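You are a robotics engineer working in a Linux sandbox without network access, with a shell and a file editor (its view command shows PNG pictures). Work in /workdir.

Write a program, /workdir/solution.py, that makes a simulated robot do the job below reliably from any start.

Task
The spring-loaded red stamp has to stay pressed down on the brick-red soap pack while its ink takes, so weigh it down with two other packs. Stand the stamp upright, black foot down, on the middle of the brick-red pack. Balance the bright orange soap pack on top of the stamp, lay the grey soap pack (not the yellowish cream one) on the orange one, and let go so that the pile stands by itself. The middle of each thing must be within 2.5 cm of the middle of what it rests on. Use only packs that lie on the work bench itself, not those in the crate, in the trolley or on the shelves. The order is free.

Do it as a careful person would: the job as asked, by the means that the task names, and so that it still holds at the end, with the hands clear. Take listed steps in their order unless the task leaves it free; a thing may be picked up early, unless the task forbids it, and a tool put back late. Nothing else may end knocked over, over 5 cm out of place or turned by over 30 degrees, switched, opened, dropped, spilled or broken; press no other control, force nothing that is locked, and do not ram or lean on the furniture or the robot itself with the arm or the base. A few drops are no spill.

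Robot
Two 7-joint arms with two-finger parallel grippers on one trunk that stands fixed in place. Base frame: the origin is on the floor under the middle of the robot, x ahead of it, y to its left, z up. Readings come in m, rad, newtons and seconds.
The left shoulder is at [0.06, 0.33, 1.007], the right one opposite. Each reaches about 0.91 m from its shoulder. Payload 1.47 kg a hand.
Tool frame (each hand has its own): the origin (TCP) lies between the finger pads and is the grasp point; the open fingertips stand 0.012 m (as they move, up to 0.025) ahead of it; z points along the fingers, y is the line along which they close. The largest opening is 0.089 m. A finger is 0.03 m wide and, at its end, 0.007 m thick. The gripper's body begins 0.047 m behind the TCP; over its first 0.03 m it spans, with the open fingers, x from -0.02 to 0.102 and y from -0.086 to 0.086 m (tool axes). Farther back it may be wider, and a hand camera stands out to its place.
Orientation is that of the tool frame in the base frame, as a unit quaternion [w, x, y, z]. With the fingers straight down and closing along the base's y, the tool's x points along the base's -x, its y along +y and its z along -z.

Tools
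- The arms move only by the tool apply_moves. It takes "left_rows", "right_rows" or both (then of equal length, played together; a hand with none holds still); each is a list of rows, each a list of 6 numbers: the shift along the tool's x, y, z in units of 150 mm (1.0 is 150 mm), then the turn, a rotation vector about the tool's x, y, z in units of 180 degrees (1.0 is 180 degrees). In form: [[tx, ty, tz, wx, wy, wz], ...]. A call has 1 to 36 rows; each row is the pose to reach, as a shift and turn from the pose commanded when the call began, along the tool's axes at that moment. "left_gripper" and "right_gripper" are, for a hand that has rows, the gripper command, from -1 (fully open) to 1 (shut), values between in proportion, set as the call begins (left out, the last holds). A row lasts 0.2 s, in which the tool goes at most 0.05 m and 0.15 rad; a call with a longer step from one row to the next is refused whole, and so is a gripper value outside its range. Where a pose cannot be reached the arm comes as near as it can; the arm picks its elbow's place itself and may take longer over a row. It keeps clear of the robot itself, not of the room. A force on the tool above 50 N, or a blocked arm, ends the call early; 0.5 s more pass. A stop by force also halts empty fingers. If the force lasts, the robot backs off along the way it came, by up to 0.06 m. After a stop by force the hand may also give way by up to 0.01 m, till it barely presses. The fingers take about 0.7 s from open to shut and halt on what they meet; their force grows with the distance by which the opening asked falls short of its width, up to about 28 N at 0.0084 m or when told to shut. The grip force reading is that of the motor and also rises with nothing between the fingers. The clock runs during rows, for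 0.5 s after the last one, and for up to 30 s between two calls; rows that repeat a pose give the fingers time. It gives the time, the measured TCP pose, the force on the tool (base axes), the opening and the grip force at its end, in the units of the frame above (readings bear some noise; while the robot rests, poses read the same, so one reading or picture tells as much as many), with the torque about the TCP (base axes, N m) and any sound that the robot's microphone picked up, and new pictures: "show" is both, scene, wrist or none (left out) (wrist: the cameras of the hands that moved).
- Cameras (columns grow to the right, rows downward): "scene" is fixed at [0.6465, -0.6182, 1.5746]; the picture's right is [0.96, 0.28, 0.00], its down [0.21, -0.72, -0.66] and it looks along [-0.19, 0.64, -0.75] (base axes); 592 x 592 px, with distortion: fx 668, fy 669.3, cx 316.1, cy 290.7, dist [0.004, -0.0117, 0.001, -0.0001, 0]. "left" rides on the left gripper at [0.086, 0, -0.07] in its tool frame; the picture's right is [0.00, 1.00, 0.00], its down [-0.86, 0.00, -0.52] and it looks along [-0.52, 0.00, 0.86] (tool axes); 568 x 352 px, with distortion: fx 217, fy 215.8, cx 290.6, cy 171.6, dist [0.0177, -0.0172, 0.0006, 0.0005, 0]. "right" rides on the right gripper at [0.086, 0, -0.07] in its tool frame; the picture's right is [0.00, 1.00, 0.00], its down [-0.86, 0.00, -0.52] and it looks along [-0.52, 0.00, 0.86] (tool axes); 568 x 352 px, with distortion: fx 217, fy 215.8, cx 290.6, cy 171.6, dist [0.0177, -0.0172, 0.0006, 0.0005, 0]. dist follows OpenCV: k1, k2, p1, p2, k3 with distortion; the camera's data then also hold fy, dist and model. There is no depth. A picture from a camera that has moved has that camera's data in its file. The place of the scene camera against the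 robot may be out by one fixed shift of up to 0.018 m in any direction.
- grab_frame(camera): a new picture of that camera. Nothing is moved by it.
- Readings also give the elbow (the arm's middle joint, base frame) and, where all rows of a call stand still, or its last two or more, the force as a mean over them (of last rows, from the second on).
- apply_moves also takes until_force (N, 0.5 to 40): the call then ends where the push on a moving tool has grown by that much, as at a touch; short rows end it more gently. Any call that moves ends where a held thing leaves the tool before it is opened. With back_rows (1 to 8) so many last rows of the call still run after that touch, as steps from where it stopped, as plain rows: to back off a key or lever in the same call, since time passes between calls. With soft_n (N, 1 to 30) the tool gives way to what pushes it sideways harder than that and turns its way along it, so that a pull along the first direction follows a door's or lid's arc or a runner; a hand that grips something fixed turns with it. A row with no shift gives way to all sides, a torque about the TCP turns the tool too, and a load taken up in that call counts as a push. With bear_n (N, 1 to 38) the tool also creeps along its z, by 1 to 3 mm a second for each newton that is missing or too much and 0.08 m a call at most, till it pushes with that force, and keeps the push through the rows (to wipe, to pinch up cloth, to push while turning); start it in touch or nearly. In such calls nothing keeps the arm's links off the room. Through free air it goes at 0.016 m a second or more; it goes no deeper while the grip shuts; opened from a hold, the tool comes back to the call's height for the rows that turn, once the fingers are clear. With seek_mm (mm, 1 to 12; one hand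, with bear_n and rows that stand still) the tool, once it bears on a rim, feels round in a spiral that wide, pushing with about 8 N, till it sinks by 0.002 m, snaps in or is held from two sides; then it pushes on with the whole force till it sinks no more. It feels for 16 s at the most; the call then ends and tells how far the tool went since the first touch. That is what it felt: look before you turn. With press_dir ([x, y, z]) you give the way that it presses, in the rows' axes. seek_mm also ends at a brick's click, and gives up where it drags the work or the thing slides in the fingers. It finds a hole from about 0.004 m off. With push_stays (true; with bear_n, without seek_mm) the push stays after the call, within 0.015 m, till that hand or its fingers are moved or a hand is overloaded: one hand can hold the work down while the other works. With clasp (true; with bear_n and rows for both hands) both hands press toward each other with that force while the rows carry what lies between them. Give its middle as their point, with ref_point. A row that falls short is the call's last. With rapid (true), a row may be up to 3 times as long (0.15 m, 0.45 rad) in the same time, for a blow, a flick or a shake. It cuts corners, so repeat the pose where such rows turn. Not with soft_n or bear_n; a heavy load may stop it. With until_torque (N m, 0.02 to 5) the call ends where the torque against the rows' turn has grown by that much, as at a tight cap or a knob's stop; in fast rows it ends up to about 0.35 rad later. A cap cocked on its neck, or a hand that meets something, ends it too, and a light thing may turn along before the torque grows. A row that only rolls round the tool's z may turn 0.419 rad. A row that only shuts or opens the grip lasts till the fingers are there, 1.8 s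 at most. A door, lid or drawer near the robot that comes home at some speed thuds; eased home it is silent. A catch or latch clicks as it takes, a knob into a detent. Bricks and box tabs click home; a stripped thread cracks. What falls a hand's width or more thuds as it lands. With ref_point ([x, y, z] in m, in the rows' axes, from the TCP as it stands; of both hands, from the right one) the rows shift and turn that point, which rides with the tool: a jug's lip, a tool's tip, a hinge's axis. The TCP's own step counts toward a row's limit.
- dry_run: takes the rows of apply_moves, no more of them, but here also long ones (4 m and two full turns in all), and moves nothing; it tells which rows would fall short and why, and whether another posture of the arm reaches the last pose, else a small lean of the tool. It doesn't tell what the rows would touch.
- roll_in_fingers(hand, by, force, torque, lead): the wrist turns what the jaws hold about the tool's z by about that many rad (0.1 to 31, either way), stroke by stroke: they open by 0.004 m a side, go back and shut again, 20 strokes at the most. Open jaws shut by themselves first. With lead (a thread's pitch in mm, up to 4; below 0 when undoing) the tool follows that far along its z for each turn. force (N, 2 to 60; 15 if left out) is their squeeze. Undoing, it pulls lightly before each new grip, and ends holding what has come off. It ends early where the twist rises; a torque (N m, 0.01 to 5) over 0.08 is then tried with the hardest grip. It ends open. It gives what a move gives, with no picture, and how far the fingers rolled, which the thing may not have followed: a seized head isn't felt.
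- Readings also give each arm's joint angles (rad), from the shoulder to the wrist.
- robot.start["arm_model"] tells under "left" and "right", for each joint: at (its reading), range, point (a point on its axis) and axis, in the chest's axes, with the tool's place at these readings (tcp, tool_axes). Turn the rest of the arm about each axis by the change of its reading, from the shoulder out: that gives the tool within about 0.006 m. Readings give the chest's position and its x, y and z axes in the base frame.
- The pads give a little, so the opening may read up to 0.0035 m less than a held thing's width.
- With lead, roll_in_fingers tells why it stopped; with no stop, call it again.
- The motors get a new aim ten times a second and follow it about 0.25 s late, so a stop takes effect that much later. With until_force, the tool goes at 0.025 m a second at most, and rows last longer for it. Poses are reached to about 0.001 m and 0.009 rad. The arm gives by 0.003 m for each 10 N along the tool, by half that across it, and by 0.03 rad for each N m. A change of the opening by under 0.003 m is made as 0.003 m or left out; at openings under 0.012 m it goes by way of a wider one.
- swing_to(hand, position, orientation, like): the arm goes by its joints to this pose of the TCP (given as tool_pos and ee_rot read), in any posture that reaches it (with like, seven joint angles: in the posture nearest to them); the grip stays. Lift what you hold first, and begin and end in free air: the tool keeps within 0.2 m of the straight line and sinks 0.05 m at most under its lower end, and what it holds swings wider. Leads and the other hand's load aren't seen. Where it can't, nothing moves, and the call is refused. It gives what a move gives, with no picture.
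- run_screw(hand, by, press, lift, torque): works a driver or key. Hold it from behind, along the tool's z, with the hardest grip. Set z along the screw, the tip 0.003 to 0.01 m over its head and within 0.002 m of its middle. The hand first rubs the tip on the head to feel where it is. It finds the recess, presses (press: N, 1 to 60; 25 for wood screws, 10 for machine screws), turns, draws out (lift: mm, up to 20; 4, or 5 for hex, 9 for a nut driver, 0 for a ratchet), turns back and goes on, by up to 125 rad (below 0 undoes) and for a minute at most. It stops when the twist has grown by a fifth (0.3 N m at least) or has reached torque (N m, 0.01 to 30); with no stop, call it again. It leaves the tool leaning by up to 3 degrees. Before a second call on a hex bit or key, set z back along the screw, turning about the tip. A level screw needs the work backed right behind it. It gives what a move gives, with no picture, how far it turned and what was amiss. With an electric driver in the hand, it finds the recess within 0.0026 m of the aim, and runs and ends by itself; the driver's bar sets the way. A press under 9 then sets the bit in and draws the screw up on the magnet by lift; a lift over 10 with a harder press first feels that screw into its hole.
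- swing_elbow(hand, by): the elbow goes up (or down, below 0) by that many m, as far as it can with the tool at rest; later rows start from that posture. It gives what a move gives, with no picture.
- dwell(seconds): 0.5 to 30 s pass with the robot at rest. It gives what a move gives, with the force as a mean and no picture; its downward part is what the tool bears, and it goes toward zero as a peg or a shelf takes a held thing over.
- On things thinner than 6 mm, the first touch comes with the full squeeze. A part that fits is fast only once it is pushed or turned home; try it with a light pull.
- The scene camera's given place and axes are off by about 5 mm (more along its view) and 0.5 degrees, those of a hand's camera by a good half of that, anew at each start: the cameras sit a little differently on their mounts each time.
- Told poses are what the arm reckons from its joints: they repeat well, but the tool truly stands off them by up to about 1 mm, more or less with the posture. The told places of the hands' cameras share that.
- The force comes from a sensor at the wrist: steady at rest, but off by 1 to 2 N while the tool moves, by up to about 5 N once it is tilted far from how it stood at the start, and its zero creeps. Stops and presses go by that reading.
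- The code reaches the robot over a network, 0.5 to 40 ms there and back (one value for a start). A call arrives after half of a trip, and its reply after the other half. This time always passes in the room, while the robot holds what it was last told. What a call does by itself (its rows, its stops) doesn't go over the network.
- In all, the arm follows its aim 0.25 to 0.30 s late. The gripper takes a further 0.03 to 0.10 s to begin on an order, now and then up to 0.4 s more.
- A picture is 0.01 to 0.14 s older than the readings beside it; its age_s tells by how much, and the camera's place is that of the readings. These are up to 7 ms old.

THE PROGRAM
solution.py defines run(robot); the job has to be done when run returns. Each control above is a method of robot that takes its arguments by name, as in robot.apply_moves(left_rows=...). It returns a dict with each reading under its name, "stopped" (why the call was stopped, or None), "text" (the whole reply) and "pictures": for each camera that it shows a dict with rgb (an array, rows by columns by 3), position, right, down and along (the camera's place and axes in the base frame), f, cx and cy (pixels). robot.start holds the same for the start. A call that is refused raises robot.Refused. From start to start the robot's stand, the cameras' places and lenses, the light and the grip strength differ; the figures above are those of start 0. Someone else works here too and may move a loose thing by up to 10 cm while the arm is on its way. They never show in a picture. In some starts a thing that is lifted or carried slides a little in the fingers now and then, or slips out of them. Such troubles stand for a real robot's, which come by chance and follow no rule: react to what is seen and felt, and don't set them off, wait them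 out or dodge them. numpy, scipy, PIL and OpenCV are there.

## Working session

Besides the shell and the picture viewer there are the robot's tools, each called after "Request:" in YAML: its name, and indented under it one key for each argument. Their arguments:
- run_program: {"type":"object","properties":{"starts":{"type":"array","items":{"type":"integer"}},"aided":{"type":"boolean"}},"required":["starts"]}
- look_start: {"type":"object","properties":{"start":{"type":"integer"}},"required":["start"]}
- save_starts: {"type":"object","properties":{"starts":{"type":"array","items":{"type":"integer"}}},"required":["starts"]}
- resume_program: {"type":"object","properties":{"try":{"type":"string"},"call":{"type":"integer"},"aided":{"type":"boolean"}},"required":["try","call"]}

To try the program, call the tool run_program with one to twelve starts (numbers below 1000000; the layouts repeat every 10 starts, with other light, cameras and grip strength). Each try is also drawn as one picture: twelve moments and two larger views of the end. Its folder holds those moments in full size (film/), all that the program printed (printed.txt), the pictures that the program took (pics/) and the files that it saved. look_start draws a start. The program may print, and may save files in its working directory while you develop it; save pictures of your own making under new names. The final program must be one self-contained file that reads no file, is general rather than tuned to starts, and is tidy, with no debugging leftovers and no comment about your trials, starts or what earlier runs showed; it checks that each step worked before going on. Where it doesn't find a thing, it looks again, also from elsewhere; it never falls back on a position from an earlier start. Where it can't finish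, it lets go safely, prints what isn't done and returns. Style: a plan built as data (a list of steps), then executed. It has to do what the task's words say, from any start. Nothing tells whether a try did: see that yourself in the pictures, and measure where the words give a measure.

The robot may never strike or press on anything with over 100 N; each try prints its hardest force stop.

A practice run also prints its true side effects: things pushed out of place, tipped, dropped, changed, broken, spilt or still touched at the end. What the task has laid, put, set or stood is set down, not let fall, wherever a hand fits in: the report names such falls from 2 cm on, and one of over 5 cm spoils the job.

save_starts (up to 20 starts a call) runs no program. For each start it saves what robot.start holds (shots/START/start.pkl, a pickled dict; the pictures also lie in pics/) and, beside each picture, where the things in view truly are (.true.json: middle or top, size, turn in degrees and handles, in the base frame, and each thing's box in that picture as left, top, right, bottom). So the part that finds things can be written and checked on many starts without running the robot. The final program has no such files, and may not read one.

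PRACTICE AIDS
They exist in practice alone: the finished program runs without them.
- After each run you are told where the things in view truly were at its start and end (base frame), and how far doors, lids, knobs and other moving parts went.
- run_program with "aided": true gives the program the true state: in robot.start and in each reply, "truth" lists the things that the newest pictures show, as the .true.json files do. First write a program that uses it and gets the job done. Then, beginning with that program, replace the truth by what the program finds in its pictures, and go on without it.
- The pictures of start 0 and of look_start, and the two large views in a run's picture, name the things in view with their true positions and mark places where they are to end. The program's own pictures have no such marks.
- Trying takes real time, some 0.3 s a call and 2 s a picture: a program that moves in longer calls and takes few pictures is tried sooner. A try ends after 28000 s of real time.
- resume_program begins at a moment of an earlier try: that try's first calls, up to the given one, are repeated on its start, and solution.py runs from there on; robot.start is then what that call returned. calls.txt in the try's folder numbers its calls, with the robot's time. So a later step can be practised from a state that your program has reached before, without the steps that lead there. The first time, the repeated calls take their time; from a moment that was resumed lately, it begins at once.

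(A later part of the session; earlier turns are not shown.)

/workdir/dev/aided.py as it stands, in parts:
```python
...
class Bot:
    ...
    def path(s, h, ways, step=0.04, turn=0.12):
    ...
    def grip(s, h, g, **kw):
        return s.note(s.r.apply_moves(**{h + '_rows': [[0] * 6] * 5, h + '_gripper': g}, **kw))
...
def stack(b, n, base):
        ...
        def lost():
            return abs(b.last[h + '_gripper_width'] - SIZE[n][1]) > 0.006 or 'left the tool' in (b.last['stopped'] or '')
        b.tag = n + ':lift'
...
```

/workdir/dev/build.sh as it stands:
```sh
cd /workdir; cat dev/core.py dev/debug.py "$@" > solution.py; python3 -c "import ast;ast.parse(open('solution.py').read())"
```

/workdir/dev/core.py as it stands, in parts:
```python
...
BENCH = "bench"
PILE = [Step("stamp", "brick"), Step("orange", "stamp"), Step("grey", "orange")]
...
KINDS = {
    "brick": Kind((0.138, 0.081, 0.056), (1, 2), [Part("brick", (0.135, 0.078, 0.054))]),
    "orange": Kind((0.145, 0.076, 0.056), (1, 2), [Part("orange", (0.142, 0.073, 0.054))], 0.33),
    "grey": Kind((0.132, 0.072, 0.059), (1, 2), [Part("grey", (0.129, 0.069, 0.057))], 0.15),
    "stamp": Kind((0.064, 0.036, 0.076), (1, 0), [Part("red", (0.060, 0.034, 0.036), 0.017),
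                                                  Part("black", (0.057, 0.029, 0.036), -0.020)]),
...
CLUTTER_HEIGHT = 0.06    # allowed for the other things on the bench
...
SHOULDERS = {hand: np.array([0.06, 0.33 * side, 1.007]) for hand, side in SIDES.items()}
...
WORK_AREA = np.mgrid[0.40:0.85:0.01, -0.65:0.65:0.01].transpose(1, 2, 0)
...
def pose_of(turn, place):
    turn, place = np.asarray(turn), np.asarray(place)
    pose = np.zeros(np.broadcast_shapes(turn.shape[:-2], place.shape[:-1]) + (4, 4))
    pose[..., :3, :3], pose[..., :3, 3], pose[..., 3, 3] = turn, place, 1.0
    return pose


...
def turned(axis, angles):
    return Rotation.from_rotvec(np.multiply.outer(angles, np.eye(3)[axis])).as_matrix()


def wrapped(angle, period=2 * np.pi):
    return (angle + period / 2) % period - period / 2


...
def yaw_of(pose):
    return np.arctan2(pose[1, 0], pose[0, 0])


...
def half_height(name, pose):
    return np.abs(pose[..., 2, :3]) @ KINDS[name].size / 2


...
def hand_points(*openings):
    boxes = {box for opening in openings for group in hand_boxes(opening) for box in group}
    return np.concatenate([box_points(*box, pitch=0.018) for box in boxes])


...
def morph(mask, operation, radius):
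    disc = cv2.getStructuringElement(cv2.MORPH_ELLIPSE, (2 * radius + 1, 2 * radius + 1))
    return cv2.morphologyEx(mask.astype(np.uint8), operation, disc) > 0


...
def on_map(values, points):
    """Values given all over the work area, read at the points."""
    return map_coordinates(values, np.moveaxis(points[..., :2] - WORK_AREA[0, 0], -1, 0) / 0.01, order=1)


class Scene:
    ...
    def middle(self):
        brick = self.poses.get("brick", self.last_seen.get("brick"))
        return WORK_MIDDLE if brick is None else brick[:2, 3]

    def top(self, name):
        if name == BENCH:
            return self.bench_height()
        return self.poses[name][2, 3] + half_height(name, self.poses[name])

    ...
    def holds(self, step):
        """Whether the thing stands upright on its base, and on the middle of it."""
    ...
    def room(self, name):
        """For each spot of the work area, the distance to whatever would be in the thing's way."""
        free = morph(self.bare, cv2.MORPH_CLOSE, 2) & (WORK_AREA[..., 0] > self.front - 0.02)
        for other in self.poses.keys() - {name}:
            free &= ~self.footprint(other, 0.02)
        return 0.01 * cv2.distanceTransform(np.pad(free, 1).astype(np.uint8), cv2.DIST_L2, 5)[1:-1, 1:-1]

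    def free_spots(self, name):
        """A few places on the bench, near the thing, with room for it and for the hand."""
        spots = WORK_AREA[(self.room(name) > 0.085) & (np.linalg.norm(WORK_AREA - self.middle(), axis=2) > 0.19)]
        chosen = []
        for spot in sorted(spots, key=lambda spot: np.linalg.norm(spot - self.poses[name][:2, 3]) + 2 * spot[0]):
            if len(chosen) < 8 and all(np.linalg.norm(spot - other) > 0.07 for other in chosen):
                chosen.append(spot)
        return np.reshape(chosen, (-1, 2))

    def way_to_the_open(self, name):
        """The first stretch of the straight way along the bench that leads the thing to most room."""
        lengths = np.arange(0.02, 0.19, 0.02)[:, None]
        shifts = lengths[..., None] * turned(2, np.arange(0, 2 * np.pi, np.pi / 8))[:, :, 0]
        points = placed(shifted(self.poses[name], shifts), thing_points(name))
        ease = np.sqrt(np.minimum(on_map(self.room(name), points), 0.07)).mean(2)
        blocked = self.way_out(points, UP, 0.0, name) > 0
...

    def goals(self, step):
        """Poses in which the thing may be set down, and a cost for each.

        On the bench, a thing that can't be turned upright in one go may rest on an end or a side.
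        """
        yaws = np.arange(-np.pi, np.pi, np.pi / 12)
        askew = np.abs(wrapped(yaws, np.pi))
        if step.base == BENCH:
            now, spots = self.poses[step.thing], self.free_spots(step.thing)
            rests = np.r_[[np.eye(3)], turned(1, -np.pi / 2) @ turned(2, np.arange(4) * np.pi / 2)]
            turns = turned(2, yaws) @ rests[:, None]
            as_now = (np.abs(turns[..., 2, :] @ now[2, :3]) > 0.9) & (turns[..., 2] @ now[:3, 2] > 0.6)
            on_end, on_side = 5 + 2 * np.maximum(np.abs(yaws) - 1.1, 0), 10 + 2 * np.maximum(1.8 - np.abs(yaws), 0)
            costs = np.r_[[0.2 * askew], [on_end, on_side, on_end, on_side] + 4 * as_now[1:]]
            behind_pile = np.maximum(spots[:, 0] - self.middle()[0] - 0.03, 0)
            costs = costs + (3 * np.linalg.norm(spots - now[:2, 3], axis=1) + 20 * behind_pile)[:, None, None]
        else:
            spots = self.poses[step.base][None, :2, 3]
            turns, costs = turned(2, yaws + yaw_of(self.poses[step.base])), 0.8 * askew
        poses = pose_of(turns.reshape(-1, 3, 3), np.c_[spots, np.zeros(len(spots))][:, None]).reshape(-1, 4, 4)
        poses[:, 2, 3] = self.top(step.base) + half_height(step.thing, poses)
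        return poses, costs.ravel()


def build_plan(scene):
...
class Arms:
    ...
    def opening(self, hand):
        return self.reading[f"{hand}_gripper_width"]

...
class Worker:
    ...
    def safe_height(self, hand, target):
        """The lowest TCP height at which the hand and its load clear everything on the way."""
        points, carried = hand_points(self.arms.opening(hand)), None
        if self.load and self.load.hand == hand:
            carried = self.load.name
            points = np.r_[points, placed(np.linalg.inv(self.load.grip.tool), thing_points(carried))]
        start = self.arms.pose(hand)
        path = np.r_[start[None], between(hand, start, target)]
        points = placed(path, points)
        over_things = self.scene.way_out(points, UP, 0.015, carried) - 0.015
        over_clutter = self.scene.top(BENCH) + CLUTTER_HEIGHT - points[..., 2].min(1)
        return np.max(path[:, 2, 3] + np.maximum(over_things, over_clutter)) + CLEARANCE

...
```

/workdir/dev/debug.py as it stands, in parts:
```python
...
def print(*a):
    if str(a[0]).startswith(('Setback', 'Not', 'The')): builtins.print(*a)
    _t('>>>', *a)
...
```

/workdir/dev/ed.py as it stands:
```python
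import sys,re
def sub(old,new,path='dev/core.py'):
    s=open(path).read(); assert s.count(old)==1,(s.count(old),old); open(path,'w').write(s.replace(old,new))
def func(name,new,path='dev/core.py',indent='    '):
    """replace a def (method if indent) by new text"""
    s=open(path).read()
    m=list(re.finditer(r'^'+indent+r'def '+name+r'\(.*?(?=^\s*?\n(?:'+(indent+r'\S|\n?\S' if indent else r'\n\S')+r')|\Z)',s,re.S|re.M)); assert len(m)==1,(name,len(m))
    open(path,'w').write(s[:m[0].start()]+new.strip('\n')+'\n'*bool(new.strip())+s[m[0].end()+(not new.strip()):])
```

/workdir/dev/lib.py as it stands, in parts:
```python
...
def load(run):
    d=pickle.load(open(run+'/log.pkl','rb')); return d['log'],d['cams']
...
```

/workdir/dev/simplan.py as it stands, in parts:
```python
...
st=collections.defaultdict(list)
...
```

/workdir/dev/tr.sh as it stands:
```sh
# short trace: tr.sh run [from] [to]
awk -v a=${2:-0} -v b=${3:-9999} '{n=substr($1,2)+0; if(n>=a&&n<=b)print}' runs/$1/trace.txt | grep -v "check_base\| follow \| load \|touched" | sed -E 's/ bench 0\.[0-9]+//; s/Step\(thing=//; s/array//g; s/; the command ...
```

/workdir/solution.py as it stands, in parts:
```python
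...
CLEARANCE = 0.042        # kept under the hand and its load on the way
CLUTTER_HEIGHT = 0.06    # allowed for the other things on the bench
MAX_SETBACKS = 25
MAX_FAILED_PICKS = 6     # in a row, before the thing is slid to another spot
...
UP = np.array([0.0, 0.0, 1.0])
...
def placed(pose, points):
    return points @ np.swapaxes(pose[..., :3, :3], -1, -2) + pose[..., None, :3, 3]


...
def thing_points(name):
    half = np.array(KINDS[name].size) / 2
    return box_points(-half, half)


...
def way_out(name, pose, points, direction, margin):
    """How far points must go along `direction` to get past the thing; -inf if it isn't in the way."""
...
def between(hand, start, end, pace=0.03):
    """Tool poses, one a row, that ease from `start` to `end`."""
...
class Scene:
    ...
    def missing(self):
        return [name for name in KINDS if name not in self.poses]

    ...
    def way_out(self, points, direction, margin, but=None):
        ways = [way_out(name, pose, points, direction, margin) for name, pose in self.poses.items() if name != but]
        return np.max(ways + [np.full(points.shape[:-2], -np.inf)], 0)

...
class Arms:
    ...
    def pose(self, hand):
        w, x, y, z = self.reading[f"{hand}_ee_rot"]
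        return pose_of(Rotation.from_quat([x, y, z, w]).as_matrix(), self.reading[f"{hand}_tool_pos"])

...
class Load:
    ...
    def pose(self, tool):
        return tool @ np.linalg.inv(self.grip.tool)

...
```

View /workdir/runs/035_start45/film.png

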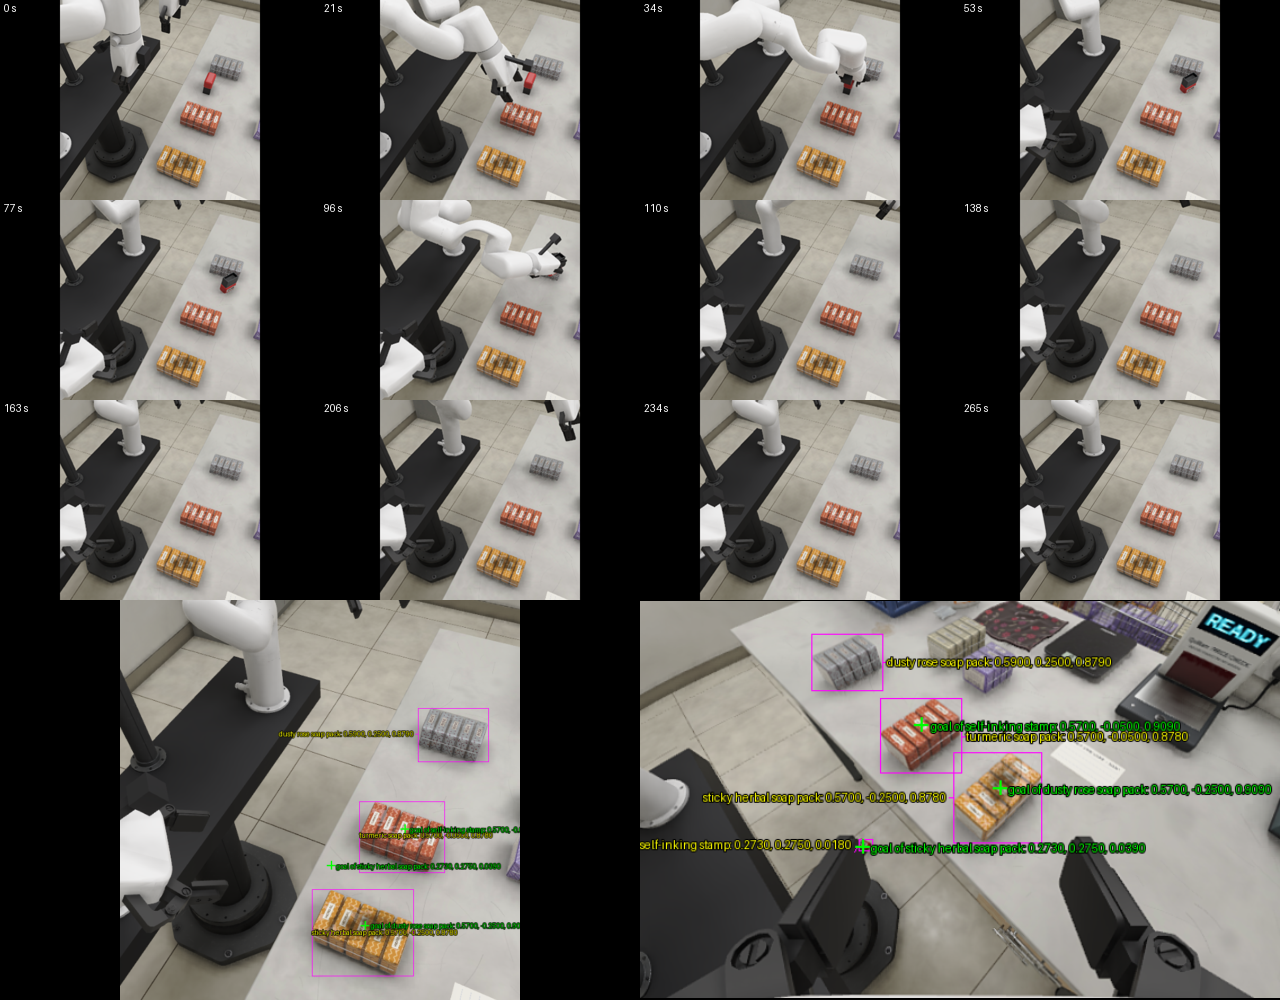

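```bash
cd /workdir; cat > dev/slips.py <<'EOF'
import sys,re; sys.path.insert(0,'dev')
from lib import *
for r in sorted(glob.glob('runs/*')):
    try: T=open(r+'/trace.txt').read()
    except: continue
    if r[5:8] in ('017','018','019','020','021','022','023','024','025','026','029') or 'left the tool' not in T: continue
    try: log,cams=load(r)
    except: continue
    for m in re.finditer(r'\[(\d+) (\d+)s\] +stopped (\S+) stopped in row (\d+) \((\w+) hand\): the held',T):
        n=int(m[1]); b=[e for e in log if e['n']<n and e['held']]
        a=next((e for e in log if e['n']>n),None)
        if not b or a is None: continue
        name=b[-1]['held']; pk=[e for e in b if e['tag'].startswith('pick')][-1]
        if name not in a['truth']: continue
        t0=pk['truth'][name]; t1=a['truth'][name]
        print(r[5:],n,name,m[3],'row',m[4],'dt %.0f'%(int(m[2])-pk['read']['clock']),'tilt',t0['tilt'],'->',t1['tilt'],'moved',(np.subtract(t1['centre'],t0['centre'])*1000).astype(int))
EOF
timeout 570 python3 dev/slips.py
```

```text
008_start1 64 orange put/travel row 7 dt 7 tilt 0 -> 90 moved [  2 114  10]
008_start8 391 stamp put/travel row 7 dt 6 tilt 0 -> 0 moved [ 170 -119  -55]
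008_start9 292 orange put/travel row 4 dt 7 tilt 0 -> 0 moved [ 1 17  0]
011_start1 163 grey let_go/put/rise row 6 dt 2 tilt 0 -> 0 moved [0 0 0]
011_start1 230 grey put/rise row 5 dt 4 tilt 0 -> 0 moved [2 3 0]
011_start3 180 grey let_go/put/rise row 6 dt 2 tilt 0 -> 0 moved [ 6 -5  0]
011_start3 245 grey let_go/put/rise row 6 dt 2 tilt 0 -> 0 moved [12  0  0]
011_start3 275 grey let_go/put/rise row 6 dt 1 tilt 0 -> 0 moved [ 0 -1  0]
012_start4 101 orange put/travel/rise row 4 dt 6 tilt 0 -> 0 moved [ 0 -1  0]
012_start4 191 grey put/travel/rise row 6 dt 6 tilt 0 -> 0 moved [-1  1 -1]
012_start4 223 grey put/rise row 5 dt 5 tilt 0 -> 0 moved [-3 12 -1]
013_start1 116 grey put/rise row 5 dt 4 tilt 0 -> 0 moved [7 0 0]
013_start1 153 grey put/travel row 8 dt 9 tilt 0 -> 0 moved [ -19 -164    0]
014_start1 225 grey let_go/put/travel row 7 dt 16 tilt 0 -> 0 moved [ -8 -96  -1]
015_start4 69 orange travel row 4 dt 7 tilt 0 -> 0 moved [ 4 28  0]
016_start12 67 orange rise row 5 dt 5 tilt 0 -> 0 moved [1 1 0]
016_start8 26 stamp travel row 1 dt 5 tilt 0 -> 0 moved [0 1 0]
016_start8 91 stamp put/rise row 5 dt 4 tilt 90 -> 90 moved [-2 -1  0]
016_start9 162 orange put/rise row 5 dt 4 tilt 90 -> 90 moved [  3 -10   0]
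016_start9 326 orange put/travel/rise row 4 dt 6 tilt 0 -> 0 moved [17 -8  0]
027_start13 116 grey pick/rise row 5 dt 4 tilt 0 -> 0 moved [-2  0  0]
027_start14 28 stamp travel row 9 dt 7 tilt 0 -> 0 moved [-12 -47   0]
027_start14 95 stamp put/travel row 8 dt 7 tilt 0 -> 90 moved [ 17 -84 -81]
027_start14 138 stamp let_go/put/travel row 4 dt 26 tilt 90 -> 90 moved [ -90 -231    0]
028_start17 66 orange pick/rise row 5 dt 3 tilt 0 -> 0 moved [ 1 -3  0]
028_start17 150 grey put/travel row 8 dt 10 tilt 0 -> 0 moved [  -3 -174    0]
028_start18 24 stamp pick/rise row 5 dt 3 tilt 0 -> 0 moved [ 1 -2  0]
028_start18 101 orange put/travel row 4 dt 8 tilt 0 -> 0 moved [ 0 18  0]
028_start18 185 grey put/travel row 10 dt 10 tilt 0 -> 90 moved [ -28 -203    7]
028_start18 406 grey pick/rise row 5 dt 4 tilt 180 -> 180 moved [-5  4 -1]
028_start21 27 stamp put/travel row 11 dt 8 tilt 0 -> 0 moved [  8 -67   0]
030_start18 30 grey pick/rise row 4 dt 3 tilt 90 -> 90 moved [1 0 0]
030_start18 62 grey pick/rise row 4 dt 3 tilt 90 -> 90 moved [-1 -4  0]
030_start18 142 grey pick/rise row 4 dt 4 tilt 180 -> 180 moved [-9  0 -1]
035_start45 28 stamp put/travel row 10 dt 9 tilt 0 -> 180 moved [ 73  34 -12]
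035_start45 61 stamp put/travel row 22 dt 11 tilt 180 -> 90 moved [-350  120 -864]
035_start60 70 orange put/travel row 6 dt 8 tilt 0 -> 0 moved [-1 89  0]
035_start60 154 grey pick/rise row 5 dt 4 tilt 0 -> 0 moved [ 3 -1  0]
035_start60 189 grey put/travel row 7 dt 10 tilt 0 -> 0 moved [ -13 -131    0]
035_start73 117 grey pick/rise row 5 dt 4 tilt 0 -> 0 moved [ 2 -5  0]
035_start73 148 grey pick/rise row 5 dt 3 tilt 0 -> 0 moved [4 0 0]
035_start73 179 grey pick/rise row 5 dt 4 tilt 0 -> 0 moved [ 5 -2  0]
035_start73 213 grey put/travel/rise row 6 dt 7 tilt 0 -> 0 moved [-1 -2  0]
```

```bash
cd /workdir; cat dev/simplan.py; cp dev/core.py dev/core_v6.py; OMP_NUM_THREADS=1 timeout 500 python3 dev/simplan.py 1 60 | tail -30
```

```text
import sys; sys.path.insert(0,'dev')
from lib import *
import copy, collections
rng=np.random.default_rng(int(sys.argv[1])); N=int(sys.argv[2])
base=[]
for r in ('012_start0','012_start4','012_start2'):
    log,cams=load('runs/'+r); s=Scene(); s.update([mkview(e,cams) for e in log[:2]]); base.append(s)
    ex=[e for e in log if e['tag']=='survey'][2:6]
    for e in ex: v=mkview(e,cams); s.bare|=v.sample(v.bare.astype(float),s.bench_points())>.5
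ims=[cv2.resize(np.dstack([(s.room('orange')*2000).clip(0,255)]*3).astype(np.uint8)[::-1,::-1],None,fx=4,fy=4,interpolation=0) for s in base]
for im,s in zip(ims,base):
    for p in s.free_spots('orange'): cv2.circle(im,(int((0.65-p[1])*400),int((0.9-p[0])*400)),4,(255,0,0),-1)
save(ims,3)
REST={'flat':np.eye(3),'side':turned(0,np.pi/2),'end':turned(1,np.pi/2),'down':turned(0,np.pi)}
st=collections.defaultdict(list)
for k in range(N):
    s=copy.deepcopy(base[k%3]); n=['stamp','orange','grey'][rng.integers(3)]
    b=s.poses['brick']
    for step in PILE:
        if step.thing==n: break
        s.poses[step.thing]=shifted(b,(s.top(step.base)+KINDS[step.thing].size[2]/2-b[2,3])*UP)
    rest=rng.choice(['flat','side','side','end'] if n!='stamp' else ['flat','side','side','side','end','down'])
    while True:
        yaw=rng.uniform(-np.pi,np.pi) if n=='stamp' or rng.random()<.3 else rng.normal(0,.2)+np.pi*rng.integers(2)
        p=pose_of(turned(2,yaw)@REST[rest],b[:3,3]+[rng.uniform(-.06,.11),rng.uniform(-.2,.2),0]); p[2,3]=s.bench+half_height(n,p)
        pts=placed(p,thing_points(n))
        if all((np.abs((pts-q[:3,3])@q[:3,:3])>np.array(KINDS[m].size)/2+.002).any(1).all() for m,q in s.poses.items() if m!=n): break
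    s.poses[n]=p; hist=[]; t=time.time()
    for m in range(6):
        plan=build_plan(s); step=plan[0]
        w=next(ways_to_do(s,step,0),None)
        if w is None:
            sh=s.way_to_the_open(step.thing); d=ways_to_drag(s,step.thing,sh)
            if not d: hist.append('STUCK'); break
            s.poses[step.thing]=shifted(s.poses[step.thing],sh); hist.append('drag'); continue
        h,g,goal=w; a0=np.degrees(tool_angles(h,s.poses[n]@g.tool)); a1=np.degrees(tool_angles(h,goal@g.tool))
        hist.append(f"{h[0]}{'P' if step.base!=BENCH else ''}({a0[0]:.0f},{a0[2]:.0f}>{a1[0]:.0f},{a1[2]:.0f} lv{np.linalg.norm(((goal@g.tool)-goal)[:2,3])*1000:.0f} d{g.depth*1000:.0f} up{np.abs(goal[2,:3]).argmax()})")
        s.poses[step.thing]=goal
        if step.base!=BENCH: break
    else: hist.append('LOOP')
    st[n,rest].append(len(hist))
    if len(sys.argv)>3 or hist[-1] in('STUCK','LOOP') or len(hist)>{'flat':2,'side':4-(n=='stamp'),'end':3,'down':3}[rest]: print(n,rest,(p-b)[:2,3]*1000,'%.0f'%np.degrees(wrapped(yaw)),' '.join(hist),'%.1fs'%(time.time()-t))
for k,v in sorted(st.items()): print(k,collections.Counter(v))
stamp side [ 73.1 -99.5] -76 drag r(14,14>-105,14 lv17 d9 up1) r(75,-7>90,83 lv8 d9 up2) rP(0,21>2,21 lv0 d16 up2) 0.4s
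stamp end [-33.2 -89.5] 12 drag drag r(12,21>-120,21 lv17 d27 up0) r(60,69>0,-21 lv3 d27 up2) rP(-0,21>-0,21 lv0 d16 up2) 0.8s
('grey', np.str_('end')) Counter({3: 3, 2: 3})
('grey', np.str_('flat')) Counter({1: 4, 2: 1})
('grey', np.str_('side')) Counter({3: 5, 4: 3})
('orange', np.str_('end')) Counter({3: 3, 2: 2})
('orange', np.str_('flat')) Counter({1: 4})
('orange', np.str_('side')) Counter({3: 11, 4: 2})
('stamp', np.str_('down')) Counter({3: 2})
('stamp', np.str_('end')) Counter({2: 2, 5: 1})
('stamp', np.str_('flat')) Counter({1: 8})
('stamp', np.str_('side')) Counter({2: 3, 3: 2, 4: 1})
```

```bash
cd /workdir; cat > /tmp/e.py <<'EOF'
import sys; sys.path.insert(0,'dev')
from ed import *
sub("        s.poses[step.thing]=goal\n","        if step.base==BENCH: carry[n].append((np.linalg.norm((goal-s.poses[n])[:2,3]),goal[0,3]-b[0,3]))\n        s.poses[step.thing]=goal\n",'dev/simplan.py')
sub("st=collections.defaultdict(list)","st=collections.defaultdict(list); carry=collections.defaultdict(list)",'dev/simplan.py')
open('dev/simplan.py','a').write("for k,v in sorted(carry.items()): print(k,'carry, x from brick: mean',np.mean(v,0)*1000,'max',np.max(v,0)*1000,'min',np.min(v,0)*1000,'moves',sum(sum(x) for kk,x in st.items() if kk[0]==k))\n")
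EOF
python3 /tmp/e.py; OMP_NUM_THREADS=1 timeout 280 python3 dev/simplan.py 2 240 | tail -40 | grep "carry\|LOOP\|STUCK"
cat > /tmp/e.py <<'EOF'
import sys; sys.path.insert(0,'dev')
from ed import *
func('free_spots','''
    def free_spots(self, name):
        """A few places with room for the thing, and their costs: best near it, off the edge, not behind the pile."""
        radius = max(KINDS[name].size) / 2
        apart = np.linalg.norm(WORK_AREA - self.middle(), axis=2)
        spots = WORK_AREA[(self.room(name) > radius + 0.02) & (apart > radius + 0.12)]
        near_edge = np.maximum(self.front + 0.13 - spots[:, 0], 0)
        behind_pile = np.maximum(spots[:, 0] - self.middle()[0] - 0.03, 0) * self.holds(PILE[0])
        costs = 5 * np.linalg.norm(spots - self.poses[name][:2, 3], axis=1) + 10 * near_edge + 20 * behind_pile
        chosen = []
        for k in np.argsort(costs):
            if len(chosen) < 8 and all(np.linalg.norm(spots[k] - spots[other]) > 0.06 for other in chosen):
                chosen.append(k)
        return spots[chosen], costs[chosen]
''')
sub('''            now, spots = self.poses[step.thing], self.free_spots(step.thing)
''','''            now = self.poses[step.thing]
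            spots, spot_costs = self.free_spots(step.thing)
''')
sub('''            costs = np.r_[[0.2 * askew], [on_end, on_side, on_end, on_side] + 4 * as_now[1:]]
            behind_pile = np.maximum(spots[:, 0] - self.middle()[0] - 0.03, 0)
            costs = costs + (3 * np.linalg.norm(spots - now[:2, 3], axis=1) + 20 * behind_pile)[:, None, None]
''','''            costs = np.r_[[0.2 * askew], [on_end, on_side, on_end, on_side] + 4 * as_now[1:]]
            costs = costs + spot_costs[:, None, None]
''')
sub("s.free_spots('orange')","s.free_spots('orange')[0]",'dev/simplan.py')
EOF
python3 /tmp/e.py; OMP_NUM_THREADS=1 timeout 280 python3 dev/simplan.py 2 240 | tail -40
```

```text
grey carry, x from brick: mean [ 42.8 -12.4] max [155.6 -11.6] min [  0. -13.] moves 196
orange carry, x from brick: mean [119.2 -12.4] max [426.6 -11.6] min [  0. -13.] moves 223
stamp carry, x from brick: mean [234.3 -12.4] max [547.3 -11.6] min [  0. -13.] moves 174
stamp side [ 95.7 167.8] 37 l(-53,21>15,21 lv17 d0 up1) l(15,21>-45,21 lv17 d0 up1) l(-45,21>15,21 lv17 d0 up1) l(15,21>-45,21 lv17 d0 up1) l(-45,21>15,21 lv17 d0 up1) l(15,21>-45,21 lv17 d0 up1) LOOP 0.6s
stamp down [ 11.2 107.8] 51 l(-129,-21>-75,69 lv22 d16 up0) l(-75,55>75,55 lv17 d0 up0) l(75,14>-120,14 lv17 d27 up0) l(-120,-21>0,69 lv3 d27 up2) lP(0,28>2,28 lv0 d16 up2) 0.7s
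stamp side [ -24.1 -105.9] -97 drag drag r(173,-14>90,76 lv8 d8 up2) rP(0,21>-0,21 lv0 d16 up2) 0.9s
stamp down [59.1 80.5] 18 drag l(18,76>60,-14 lv22 d16 up0) l(-120,-14>0,76 lv3 d27 up2) lP(0,21>-0,21 lv0 d16 up2) 1.2s
stamp end [79.8 90.4] -51 drag l(-51,7>-120,7 lv17 d27 up0) l(-120,-14>0,76 lv3 d27 up2) lP(0,21>-0,21 lv0 d16 up2) 0.5s
stamp side [  28.1 -110.2] 87 drag r(-3,28>60,28 lv17 d0 up1) r(60,28>-0,28 lv17 d0 up1) r(-0,28>60,28 lv17 d0 up1) r(60,28>-0,28 lv17 d0 up1) r(-0,28>60,28 lv17 d0 up1) LOOP 0.6s
stamp side [ 105.8 -132.4] 52 drag r(-38,34>30,34 lv17 d0 up1) r(30,28>-30,28 lv17 d0 up1) r(-30,28>30,28 lv17 d0 up1) r(30,28>-30,28 lv17 d0 up1) r(-30,28>30,28 lv17 d0 up1) LOOP 0.7s
stamp side [ -7.9 -94.8] 68 drag drag r(-22,21>45,21 lv17 d0 up1) r(45,21>-15,21 lv17 d0 up1) r(-15,21>45,21 lv17 d0 up1) r(45,21>-15,21 lv17 d0 up1) LOOP 0.9s
stamp side [ 32.1 166.5] 40 l(-50,14>15,14 lv17 d9 up1) l(15,14>-45,14 lv17 d9 up1) l(-45,14>15,14 lv17 d9 up1) l(15,14>-45,14 lv17 d9 up1) l(-45,14>15,14 lv17 d9 up1) l(15,14>-45,14 lv17 d9 up1) LOOP 0.6s
stamp end [109.3  84.6] 57 r(57,34>-45,34 lv17 d15 up0) r(-45,21>-120,21 lv17 d27 up0) r(-120,-34>0,56 lv3 d27 up2) rP(0,21>2,21 lv0 d16 up2) 0.4s
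('grey', np.str_('end')) Counter({3: 20, 2: 12})
('grey', np.str_('flat')) Counter({1: 15, 2: 2})
('grey', np.str_('side')) Counter({3: 23, 4: 6})
('orange', np.str_('end')) Counter({2: 12, 3: 11})
('orange', np.str_('flat')) Counter({1: 16, 2: 1})
('orange', np.str_('side')) Counter({3: 48, 4: 1})
('stamp', np.str_('down')) Counter({3: 14, 5: 1, 4: 1})
('stamp', np.str_('end')) Counter({2: 6, 3: 3, 4: 2})
('stamp', np.str_('flat')) Counter({1: 12})
('stamp', np.str_('side')) Counter({2: 22, 3: 6, 7: 5, 4: 1})
grey carry, x from brick: mean [35.3 28.6] max [164.7  37.2] min [ 0. 27.] moves 196
orange carry, x from brick: mean [117.7  28.2] max [377.9  37.2] min [ 0. 27.] moves 223
stamp carry, x from brick: mean [49.7 82.5] max [293.1 177.2] min [ 0.  -1.6] moves 193
```

```bash
cd /workdir; cat > /tmp/e.py <<'EOF'
import sys; sys.path.insert(0,'dev')
from ed import *
func('free_spots','''
    def free_spots(self, name, radius):
        """A few places with this much room, and their costs: best near the thing, off the edge, not behind the pile."""
        apart = np.linalg.norm(WORK_AREA - self.middle(), axis=2)
        spots = WORK_AREA[(self.room(name) > radius) & (apart > radius + 0.1)]
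        near_edge = np.maximum(self.front + 0.13 - spots[:, 0], 0)
        behind_pile = np.maximum(spots[:, 0] - self.middle()[0] - 0.03, 0) * self.holds(PILE[0])
        costs = 5 * np.linalg.norm(spots - self.poses[name][:2, 3], axis=1) + 10 * near_edge + 20 * behind_pile
        chosen = []
        for k in np.argsort(costs):
            if len(chosen) < 8 and all(np.linalg.norm(spots[k] - spots[other]) > 0.06 for other in chosen):
                chosen.append(k)
        return spots[chosen], costs[chosen]
''')
func('goals','''
    def goals(self, step):
        """Poses in which the thing may be set down, and a cost for each.

        On the bench, a thing that can't be turned upright in one go may rest on an end or a side,
        with more room round it for the next grip.
        """
        name, yaws = step.thing, np.arange(-np.pi, np.pi, np.pi / 12)
        askew = np.abs(wrapped(yaws, np.pi))
        if step.base == BENCH:
            now = self.poses[name]
            turns = turned(2, yaws) @ (turned(1, -np.pi / 2) @ turned(2, np.arange(4) * np.pi / 2))[:, None]
            as_now = (np.abs(turns[..., 2, :] @ now[2, :3]) > 0.9) & (turns[..., 2] @ now[:3, 2] > 0.6)
            on_end, on_side = 5 + 2 * np.maximum(np.abs(yaws) - 1.1, 0), 10 + 2 * np.maximum(1.8 - np.abs(yaws), 0)
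            choices = [(turned(2, yaws), 0.2 * askew, *self.free_spots(name, KINDS[name].size[0] / 2 + 0.02)),
                       (turns, np.array([on_end, on_side] * 2) + 4 * as_now, *self.free_spots(name, 0.09))]
        else:
            base = self.poses[step.base]
            choices = [(turned(2, yaws + yaw_of(base)), 0.8 * askew, base[None, :2, 3], [0.0])]
        poses = np.concatenate([pose_of(turns.reshape(-1, 3, 3), (spots @ np.eye(2, 3))[:, None]).reshape(-1, 4, 4)
                                for turns, _, spots, _ in choices])
        poses[:, 2, 3] = self.top(step.base) + half_height(name, poses)
        return poses, np.concatenate([np.add.outer(by_spot, by_turn).ravel() for _, by_turn, _, by_spot in choices])
''')
sub("s.free_spots('orange')[0]","s.free_spots('orange',0.09)[0]",'dev/simplan.py')
EOF
python3 /tmp/e.py; OMP_NUM_THREADS=1 timeout 280 python3 dev/simplan.py 2 240 | tail -40
```

```text
stamp side [ 95.7 167.8] 37 l(-53,21>15,21 lv17 d0 up1) l(15,14>-45,14 lv17 d9 up1) l(-45,14>15,14 lv17 d9 up1) l(15,14>-45,14 lv17 d9 up1) l(-45,14>15,14 lv17 d9 up1) l(15,14>-45,14 lv17 d9 up1) LOOP 0.6s
stamp side [ -24.1 -105.9] -97 drag drag r(173,-14>90,76 lv8 d8 up2) rP(0,21>-0,21 lv0 d16 up2) 1.0s
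stamp down [59.1 80.5] 18 drag l(18,76>60,-14 lv22 d16 up0) l(-120,-14>0,76 lv3 d27 up2) lP(0,21>-0,21 lv0 d16 up2) 1.1s
stamp end [79.8 90.4] -51 drag l(-51,7>-120,7 lv17 d27 up0) l(-120,-14>0,76 lv3 d27 up2) lP(0,21>-0,21 lv0 d16 up2) 0.8s
stamp side [  28.1 -110.2] 87 drag r(-3,14>-60,14 lv17 d8 up1) r(-60,-7>60,83 lv8 d9 up2) rP(-30,21>2,21 lv0 d16 up2) 0.4s
stamp side [ 105.8 -132.4] 52 drag r(-38,34>30,34 lv17 d0 up1) r(30,28>-30,28 lv17 d0 up1) r(-30,28>30,28 lv17 d0 up1) r(30,28>-30,28 lv17 d0 up1) r(-30,28>30,28 lv17 d0 up1) LOOP 0.7s
stamp side [ -7.9 -94.8] 68 drag drag r(-22,28>45,28 lv17 d0 up1) r(45,28>-15,28 lv17 d0 up1) r(-15,28>45,28 lv17 d0 up1) r(45,28>-15,28 lv17 d0 up1) LOOP 1.1s
stamp side [ 32.1 166.5] 40 l(-50,14>15,14 lv17 d9 up1) l(15,14>-45,14 lv17 d9 up1) l(-45,14>15,14 lv17 d9 up1) l(15,14>-45,14 lv17 d9 up1) l(-45,14>15,14 lv17 d9 up1) l(15,14>-45,14 lv17 d9 up1) LOOP 0.5s
('grey', np.str_('end')) Counter({3: 20, 2: 12})
('grey', np.str_('flat')) Counter({1: 15, 2: 2})
('grey', np.str_('side')) Counter({3: 23, 4: 6})
('orange', np.str_('end')) Counter({2: 12, 3: 11})
('orange', np.str_('flat')) Counter({1: 16, 2: 1})
('orange', np.str_('side')) Counter({3: 48, 4: 1})
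('stamp', np.str_('down')) Counter({3: 15, 4: 1})
('stamp', np.str_('end')) Counter({2: 6, 3: 4, 4: 1})
('stamp', np.str_('flat')) Counter({1: 12})
('stamp', np.str_('side')) Counter({2: 22, 3: 6, 7: 4, 4: 2})
grey carry, x from brick: mean [35.3 28.6] max [164.7  37.2] min [ 0. 27.] moves 196
orange carry, x from brick: mean [118.5  27.6] max [378.7  37. ] min [ 0. 27.] moves 223
stamp carry, x from brick: mean [81.5 86.4] max [437.4 177.2] min [ 0.  -1.6] moves 187
```

```bash
cd /workdir; cat > /tmp/e.py <<'EOF'
import sys; sys.path.insert(0,'dev')
from ed import *
sub(" - 0.03, 0) * self.holds(PILE[0])"," - 0.03, 0)")
EOF
python3 /tmp/e.py; OMP_NUM_THREADS=1 timeout 280 python3 dev/simplan.py 2 240 | tail -40;  OMP_NUM_THREADS=1 timeout 280 python3 dev/simplan.py 3 300 | tail -40 | grep "LOOP\|STUCK\|carry"
```

```text
stamp side [ -24.1 -105.9] -97 drag drag r(173,-14>90,76 lv8 d8 up2) rP(0,21>-0,21 lv0 d16 up2) 0.8s
stamp down [59.1 80.5] 18 drag l(18,76>30,-14 lv22 d16 up0) l(30,62>-45,-28 lv3 d27 up2) lP(-45,21>-0,21 lv0 d16 up2) 0.8s
stamp end [79.8 90.4] -51 drag l(-51,7>-120,7 lv17 d27 up0) l(-120,-14>0,76 lv3 d27 up2) lP(0,21>-0,21 lv0 d16 up2) 0.5s
stamp side [  28.1 -110.2] 87 drag r(-3,14>-60,14 lv17 d8 up1) r(-60,-14>75,76 lv8 d9 up2) rP(-15,21>2,21 lv0 d16 up2) 0.4s
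stamp side [ 105.8 -132.4] 52 drag r(-38,34>30,34 lv17 d0 up1) r(30,-14>90,76 lv8 d8 up2) rP(0,21>2,21 lv0 d16 up2) 0.5s
stamp side [ -7.9 -94.8] 68 drag drag r(-22,14>45,14 lv17 d9 up1) r(45,-14>90,76 lv8 d8 up2) rP(0,21>-0,21 lv0 d16 up2) 1.1s
('grey', np.str_('end')) Counter({3: 20, 2: 12})
('grey', np.str_('flat')) Counter({1: 15, 2: 2})
('grey', np.str_('side')) Counter({3: 23, 4: 6})
('orange', np.str_('end')) Counter({2: 12, 3: 11})
('orange', np.str_('flat')) Counter({1: 16, 2: 1})
('orange', np.str_('side')) Counter({3: 48, 4: 1})
('stamp', np.str_('down')) Counter({3: 15, 4: 1})
('stamp', np.str_('end')) Counter({2: 6, 3: 4, 4: 1})
('stamp', np.str_('flat')) Counter({1: 12})
('stamp', np.str_('side')) Counter({2: 22, 3: 8, 4: 3, 5: 1})
grey carry, x from brick: mean [35.3 28.6] max [164.7  37.2] min [ 0. 27.] moves 196
orange carry, x from brick: mean [118.5  27.6] max [378.7  37. ] min [ 0. 27.] moves 223
stamp carry, x from brick: mean [115.1  30.2] max [475.5 107. ] min [ 0. 27.] moves 174
stamp side [100.1  89.2] 49 drag l(-41,14>15,14 lv17 d9 up1) l(15,14>-45,14 lv17 d9 up1) l(-45,14>15,14 lv17 d9 up1) l(15,14>-45,14 lv17 d9 up1) l(-45,14>15,14 lv17 d9 up1) LOOP 0.9s
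grey carry, x from brick: mean [32. 29.] max [132.   37.2] min [ 0. 27.] moves 236
orange carry, x from brick: mean [105.3  28. ] max [397.8  37. ] min [ 0. 27.] moves 215
stamp carry, x from brick: mean [115.9  31.9] max [467.2 107. ] min [ 0. 27.] moves 266
```

```bash
cd /workdir; cat > /tmp/e.py <<'EOF'
import sys; sys.path.insert(0,'dev')
from ed import *
func('free_spots','''
    def free_spots(self, name, radius):
        """A few places with this much room and their costs: best near the thing, off the edge and easy to reach."""
        apart = np.linalg.norm(WORK_AREA - self.middle(), axis=2)
        spots = WORK_AREA[(self.room(name) > radius) & (apart > radius + 0.1)]
        reach = np.min([np.linalg.norm(spots - shoulder[:2], axis=1) for shoulder in SHOULDERS.values()], 0)
        costs = (5 * np.linalg.norm(spots - self.poses[name][:2, 3], axis=1)
                 + 10 * np.maximum(self.front + 0.13 - spots[:, 0], 0)
                 + 20 * np.maximum(spots[:, 0] - self.middle()[0] - 0.03, 0)
                 + 30 * np.maximum(reach - 0.6, 0))
        chosen = []
        for k in np.argsort(costs):
            if len(chosen) < 8 and all(np.linalg.norm(spots[k] - spots[other]) > 0.06 for other in chosen):
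                chosen.append(k)
        return spots[chosen], costs[chosen]
''')
sub('''        points, carried = hand_points(self.arms.opening(hand)), None
''','''        points, carried = hand_points(self.arms.opening(hand)), None
''')
sub('''        over_clutter = self.scene.top(BENCH) + CLUTTER_HEIGHT - points[..., 2].min(1)
''','''        surely_bare = on_map(1.0 * morph(self.scene.bare, cv2.MORPH_ERODE, 2), points) * (carried is not None)
        over_clutter = self.scene.top(BENCH) + (CLUTTER_HEIGHT * (1 - surely_bare) - points[..., 2]).max(1)
''')
EOF
python3 /tmp/e.py; for s in 3 4; do OMP_NUM_THREADS=1 timeout 280 python3 dev/simplan.py $s 300 | tail -40 | grep "LOOP\|STUCK\|carry"; done
```

```text
grey carry, x from brick: mean [33.7 24.2] max [133.2  37.2] min [  0.  -11.6] moves 236
orange carry, x from brick: mean [105.3  28. ] max [397.8  37. ] min [ 0. 27.] moves 215
stamp carry, x from brick: mean [123.1  23.2] max [467.2  37.2] min [  0.  -31.6] moves 263
grey carry, x from brick: mean [36.  24.7] max [152.   37.2] min [  0.  -11.6] moves 234
orange carry, x from brick: mean [91.9 28. ] max [365.1  37. ] min [ 0. 27.] moves 262
stamp carry, x from brick: mean [116.7  24.2] max [520.   37.2] min [  0.  -31.6] moves 239
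```

```bash
cd /workdir; cat > /tmp/e.py <<'EOF'
import sys; sys.path.insert(0,'dev')
from ed import *
func('safe_height','''
    def safe_height(self, hand, target):
        """The lowest TCP height at which the hand and its load clear everything on the way.

        A load is carried low where the bench is known to be bare, so that it has less far to fall.
        """
        scene, carried = self.scene, None
        points, clutter = hand_points(self.arms.opening(hand)), np.full(scene.bare.shape, CLUTTER_HEIGHT)
        if self.load and self.load.hand == hand:
            carried = self.load.name
            points = np.r_[points, placed(np.linalg.inv(self.load.grip.tool), thing_points(carried))]
            if not scene.missing():
                clutter[morph(scene.bare, cv2.MORPH_ERODE, 2)] = 0.0
        start = self.arms.pose(hand)
        path = np.r_[start[None], between(hand, start, target)]
        points = placed(path, points)
        over_things = scene.way_out(points, UP, 0.015, carried) - 0.015
        over_clutter = scene.top(BENCH) + (on_map(clutter, points, CLUTTER_HEIGHT) - points[..., 2]).max(1)
        return np.max(path[:, 2, 3] + np.maximum(over_things, over_clutter)) + CLEARANCE
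''')
func('on_map','''
def on_map(values, points, elsewhere=0.0):
    """Values given all over the work area, read at the points."""
    cells = np.moveaxis(points[..., :2] - WORK_AREA[0, 0], -1, 0) / 0.01
    return map_coordinates(values, cells, order=1, cval=elsewhere)
''',indent='')
EOF
python3 /tmp/e.py; bash dev/build.sh; sed -i 's/^MAX_SETBACKS = 25/MAX_SETBACKS = 12/' solution.py
```

```text
(no output)
```

Request:
run_program:
  starts: [45,18,14,8]
  aided: true

```text
start 45: the program ran to its end; ended at 242 s after 170 calls; force stops 0; side effects: none; picture: runs/036_start45/film.png
truly, at the start (base frame, m): self-inking stamp middle [0.55, 0.12, 0.894], turned 90.0 degrees; turmeric soap pack middle [0.57, -0.05, 0.878], turned 90.0 degrees; sticky herbal soap pack middle [0.57, -0.25, 0.878], turned 90.0 degrees; dusty rose soap pack middle [0.59, 0.25, 0.879], turned 90.0 degrees; stamp's sprung foot middle [0.55, 0.12, 0.869], slid to -0.0 (shut 0.0, open 0.012)
truly, at the end (base frame, m): self-inking stamp middle [0.571, -0.05, 0.938], turned 0.0 degrees; turmeric soap pack middle [0.57, -0.05, 0.878], turned 90.0 degrees; sticky herbal soap pack middle [0.571, -0.051, 0.998], turned 90.0 degrees; dusty rose soap pack middle [0.569, -0.05, 1.055], turned 90.0 degrees; stamp's sprung foot middle [0.571, -0.05, 0.925], slid to 0.012 (shut 0.0, open 0.012)
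truly, parts that move: stamp's sprung foot slides from 0 (shut) to 12 (open) mm: -0 at the start, -0 to 12 on the way, 12 at the end
Setback: stopped in row 4 (right hand): the held thing left the tool; the commanded pose is now the measured one.
The pile stands.

start 18: the program ran to its end; ended at 225 s after 161 calls; force stops 0; side effects: none; picture: runs/036_start18/film.png
truly, at the start (base frame, m): self-inking stamp middle [0.55, 0.12, 0.894], turned 90.0 degrees; turmeric soap pack middle [0.57, -0.05, 0.878], turned 90.0 degrees; sticky herbal soap pack middle [0.57, -0.25, 0.878], turned 90.0 degrees; dusty rose soap pack middle [0.59, 0.25, 0.879], turned 90.0 degrees; stamp's sprung foot middle [0.55, 0.12, 0.869], slid to -0.0 (shut 0.0, open 0.012)
truly, at the end (base frame, m): self-inking stamp middle [0.571, -0.051, 0.938], turned 1.0 degrees; turmeric soap pack middle [0.57, -0.05, 0.878], turned 90.0 degrees; sticky herbal soap pack middle [0.57, -0.05, 0.998], turned 91.0 degrees; dusty rose soap pack middle [0.57, -0.05, 1.055], turned 91.0 degrees; stamp's sprung foot middle [0.571, -0.051, 0.925], slid to 0.012 (shut 0.0, open 0.012)
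truly, parts that move: stamp's sprung foot slides from 0 (shut) to 12 (open) mm: -0 at the start, -0 to 12 on the way, 12 at the end; spray bottle trigger turns from 0 (shut) to 20 (open) degrees: -0 at the start, -0 to -0 on the way, -0 at the end
Setback: the grey pack has moved.
The pile stands.

start 14: the program ran to its end; ended at 446 s after 309 calls; force stops 0; side effects: none; picture: runs/036_start14/film.png
truly, at the start (base frame, m): self-inking stamp middle [0.55, 0.17, 0.894], turned 90.0 degrees; turmeric soap pack middle [0.57, 0.0, 0.878], turned 90.0 degrees; sticky herbal soap pack middle [0.57, -0.2, 0.878], turned 90.0 degrees; dusty rose soap pack middle [0.59, 0.3, 0.879], turned 90.0 degrees; stamp's sprung foot middle [0.55, 0.17, 0.869], slid to -0.0 (shut 0.0, open 0.012)
truly, at the end (base frame, m): self-inking stamp middle [0.571, 0.0, 0.938], turned -180.0 degrees; turmeric soap pack middle [0.57, 0.0, 0.878], turned 90.0 degrees; sticky herbal soap pack middle [0.571, 0.0, 0.998], turned 91.0 degrees; dusty rose soap pack middle [0.57, 0.001, 1.055], turned 91.0 degrees; stamp's sprung foot middle [0.571, 0.0, 0.925], slid to 0.012 (shut 0.0, open 0.012)
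truly, parts that move: stamp's sprung foot slides from 0 (shut) to 12 (open) mm: -0 at the start, -0 to 12 on the way, 12 at the end; scan key slides from 0 (shut) to 2 (open) mm: -0 at the start, -0 to -0 on the way, -0 at the end
Setback: stopped in row 4 (right hand): the held thing left the tool; the commanded pose is now the measured one.
Setback: stopped in row 6 (right hand): the held thing left the tool; the commanded pose is now the measured one.
Setback: stopped in row 8 (right hand): the held thing left the tool; the commanded pose is now the measured one.
Setback: stopped in row 6 (right hand): the held thing left the tool; the commanded pose is now the measured one.
Setback: stopped in row 6 (right hand): the held thing left the tool; the commanded pose is now the measured one.
The pile stands.

start 8: the program ran to its end; ended at 474 s after 311 calls; force stops 0; side effects: none; picture: runs/036_start8/film.png
truly, at the start (base frame, m): self-inking stamp middle [0.55, 0.12, 0.894], turned 90.0 degrees; turmeric soap pack middle [0.57, -0.05, 0.878], turned 90.0 degrees; sticky herbal soap pack middle [0.57, -0.25, 0.878], turned 90.0 degrees; dusty rose soap pack middle [0.59, 0.25, 0.879], turned 90.0 degrees; stamp's sprung foot middle [0.55, 0.12, 0.869], slid to -0.0 (shut 0.0, open 0.012)
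truly, at the end (base frame, m): self-inking stamp middle [0.57, -0.049, 0.938], turned 1.0 degrees; turmeric soap pack middle [0.57, -0.05, 0.878], turned 90.0 degrees; sticky herbal soap pack middle [0.571, -0.048, 0.998], turned 92.0 degrees; dusty rose soap pack middle [0.57, -0.047, 1.055], turned 92.0 degrees; stamp's sprung foot middle [0.57, -0.049, 0.925], slid to 0.012 (shut 0.0, open 0.012)
truly, parts that move: stamp's sprung foot slides from 0 (shut) to 12 (open) mm: -0 at the start, -0 to 12 on the way, 12 at the end
Setback: stopped in row 1 (right hand): the held thing left the tool; the commanded pose is now the measured one.
Setback: stopped in row 2 (right hand): the held thing left the tool; the commanded pose is now the measured one.
Setback: the grey pack has moved.
Setback: stopped in row 5 (right hand): the held thing left the tool; the commanded pose is now the measured one.
The pile stands.
```

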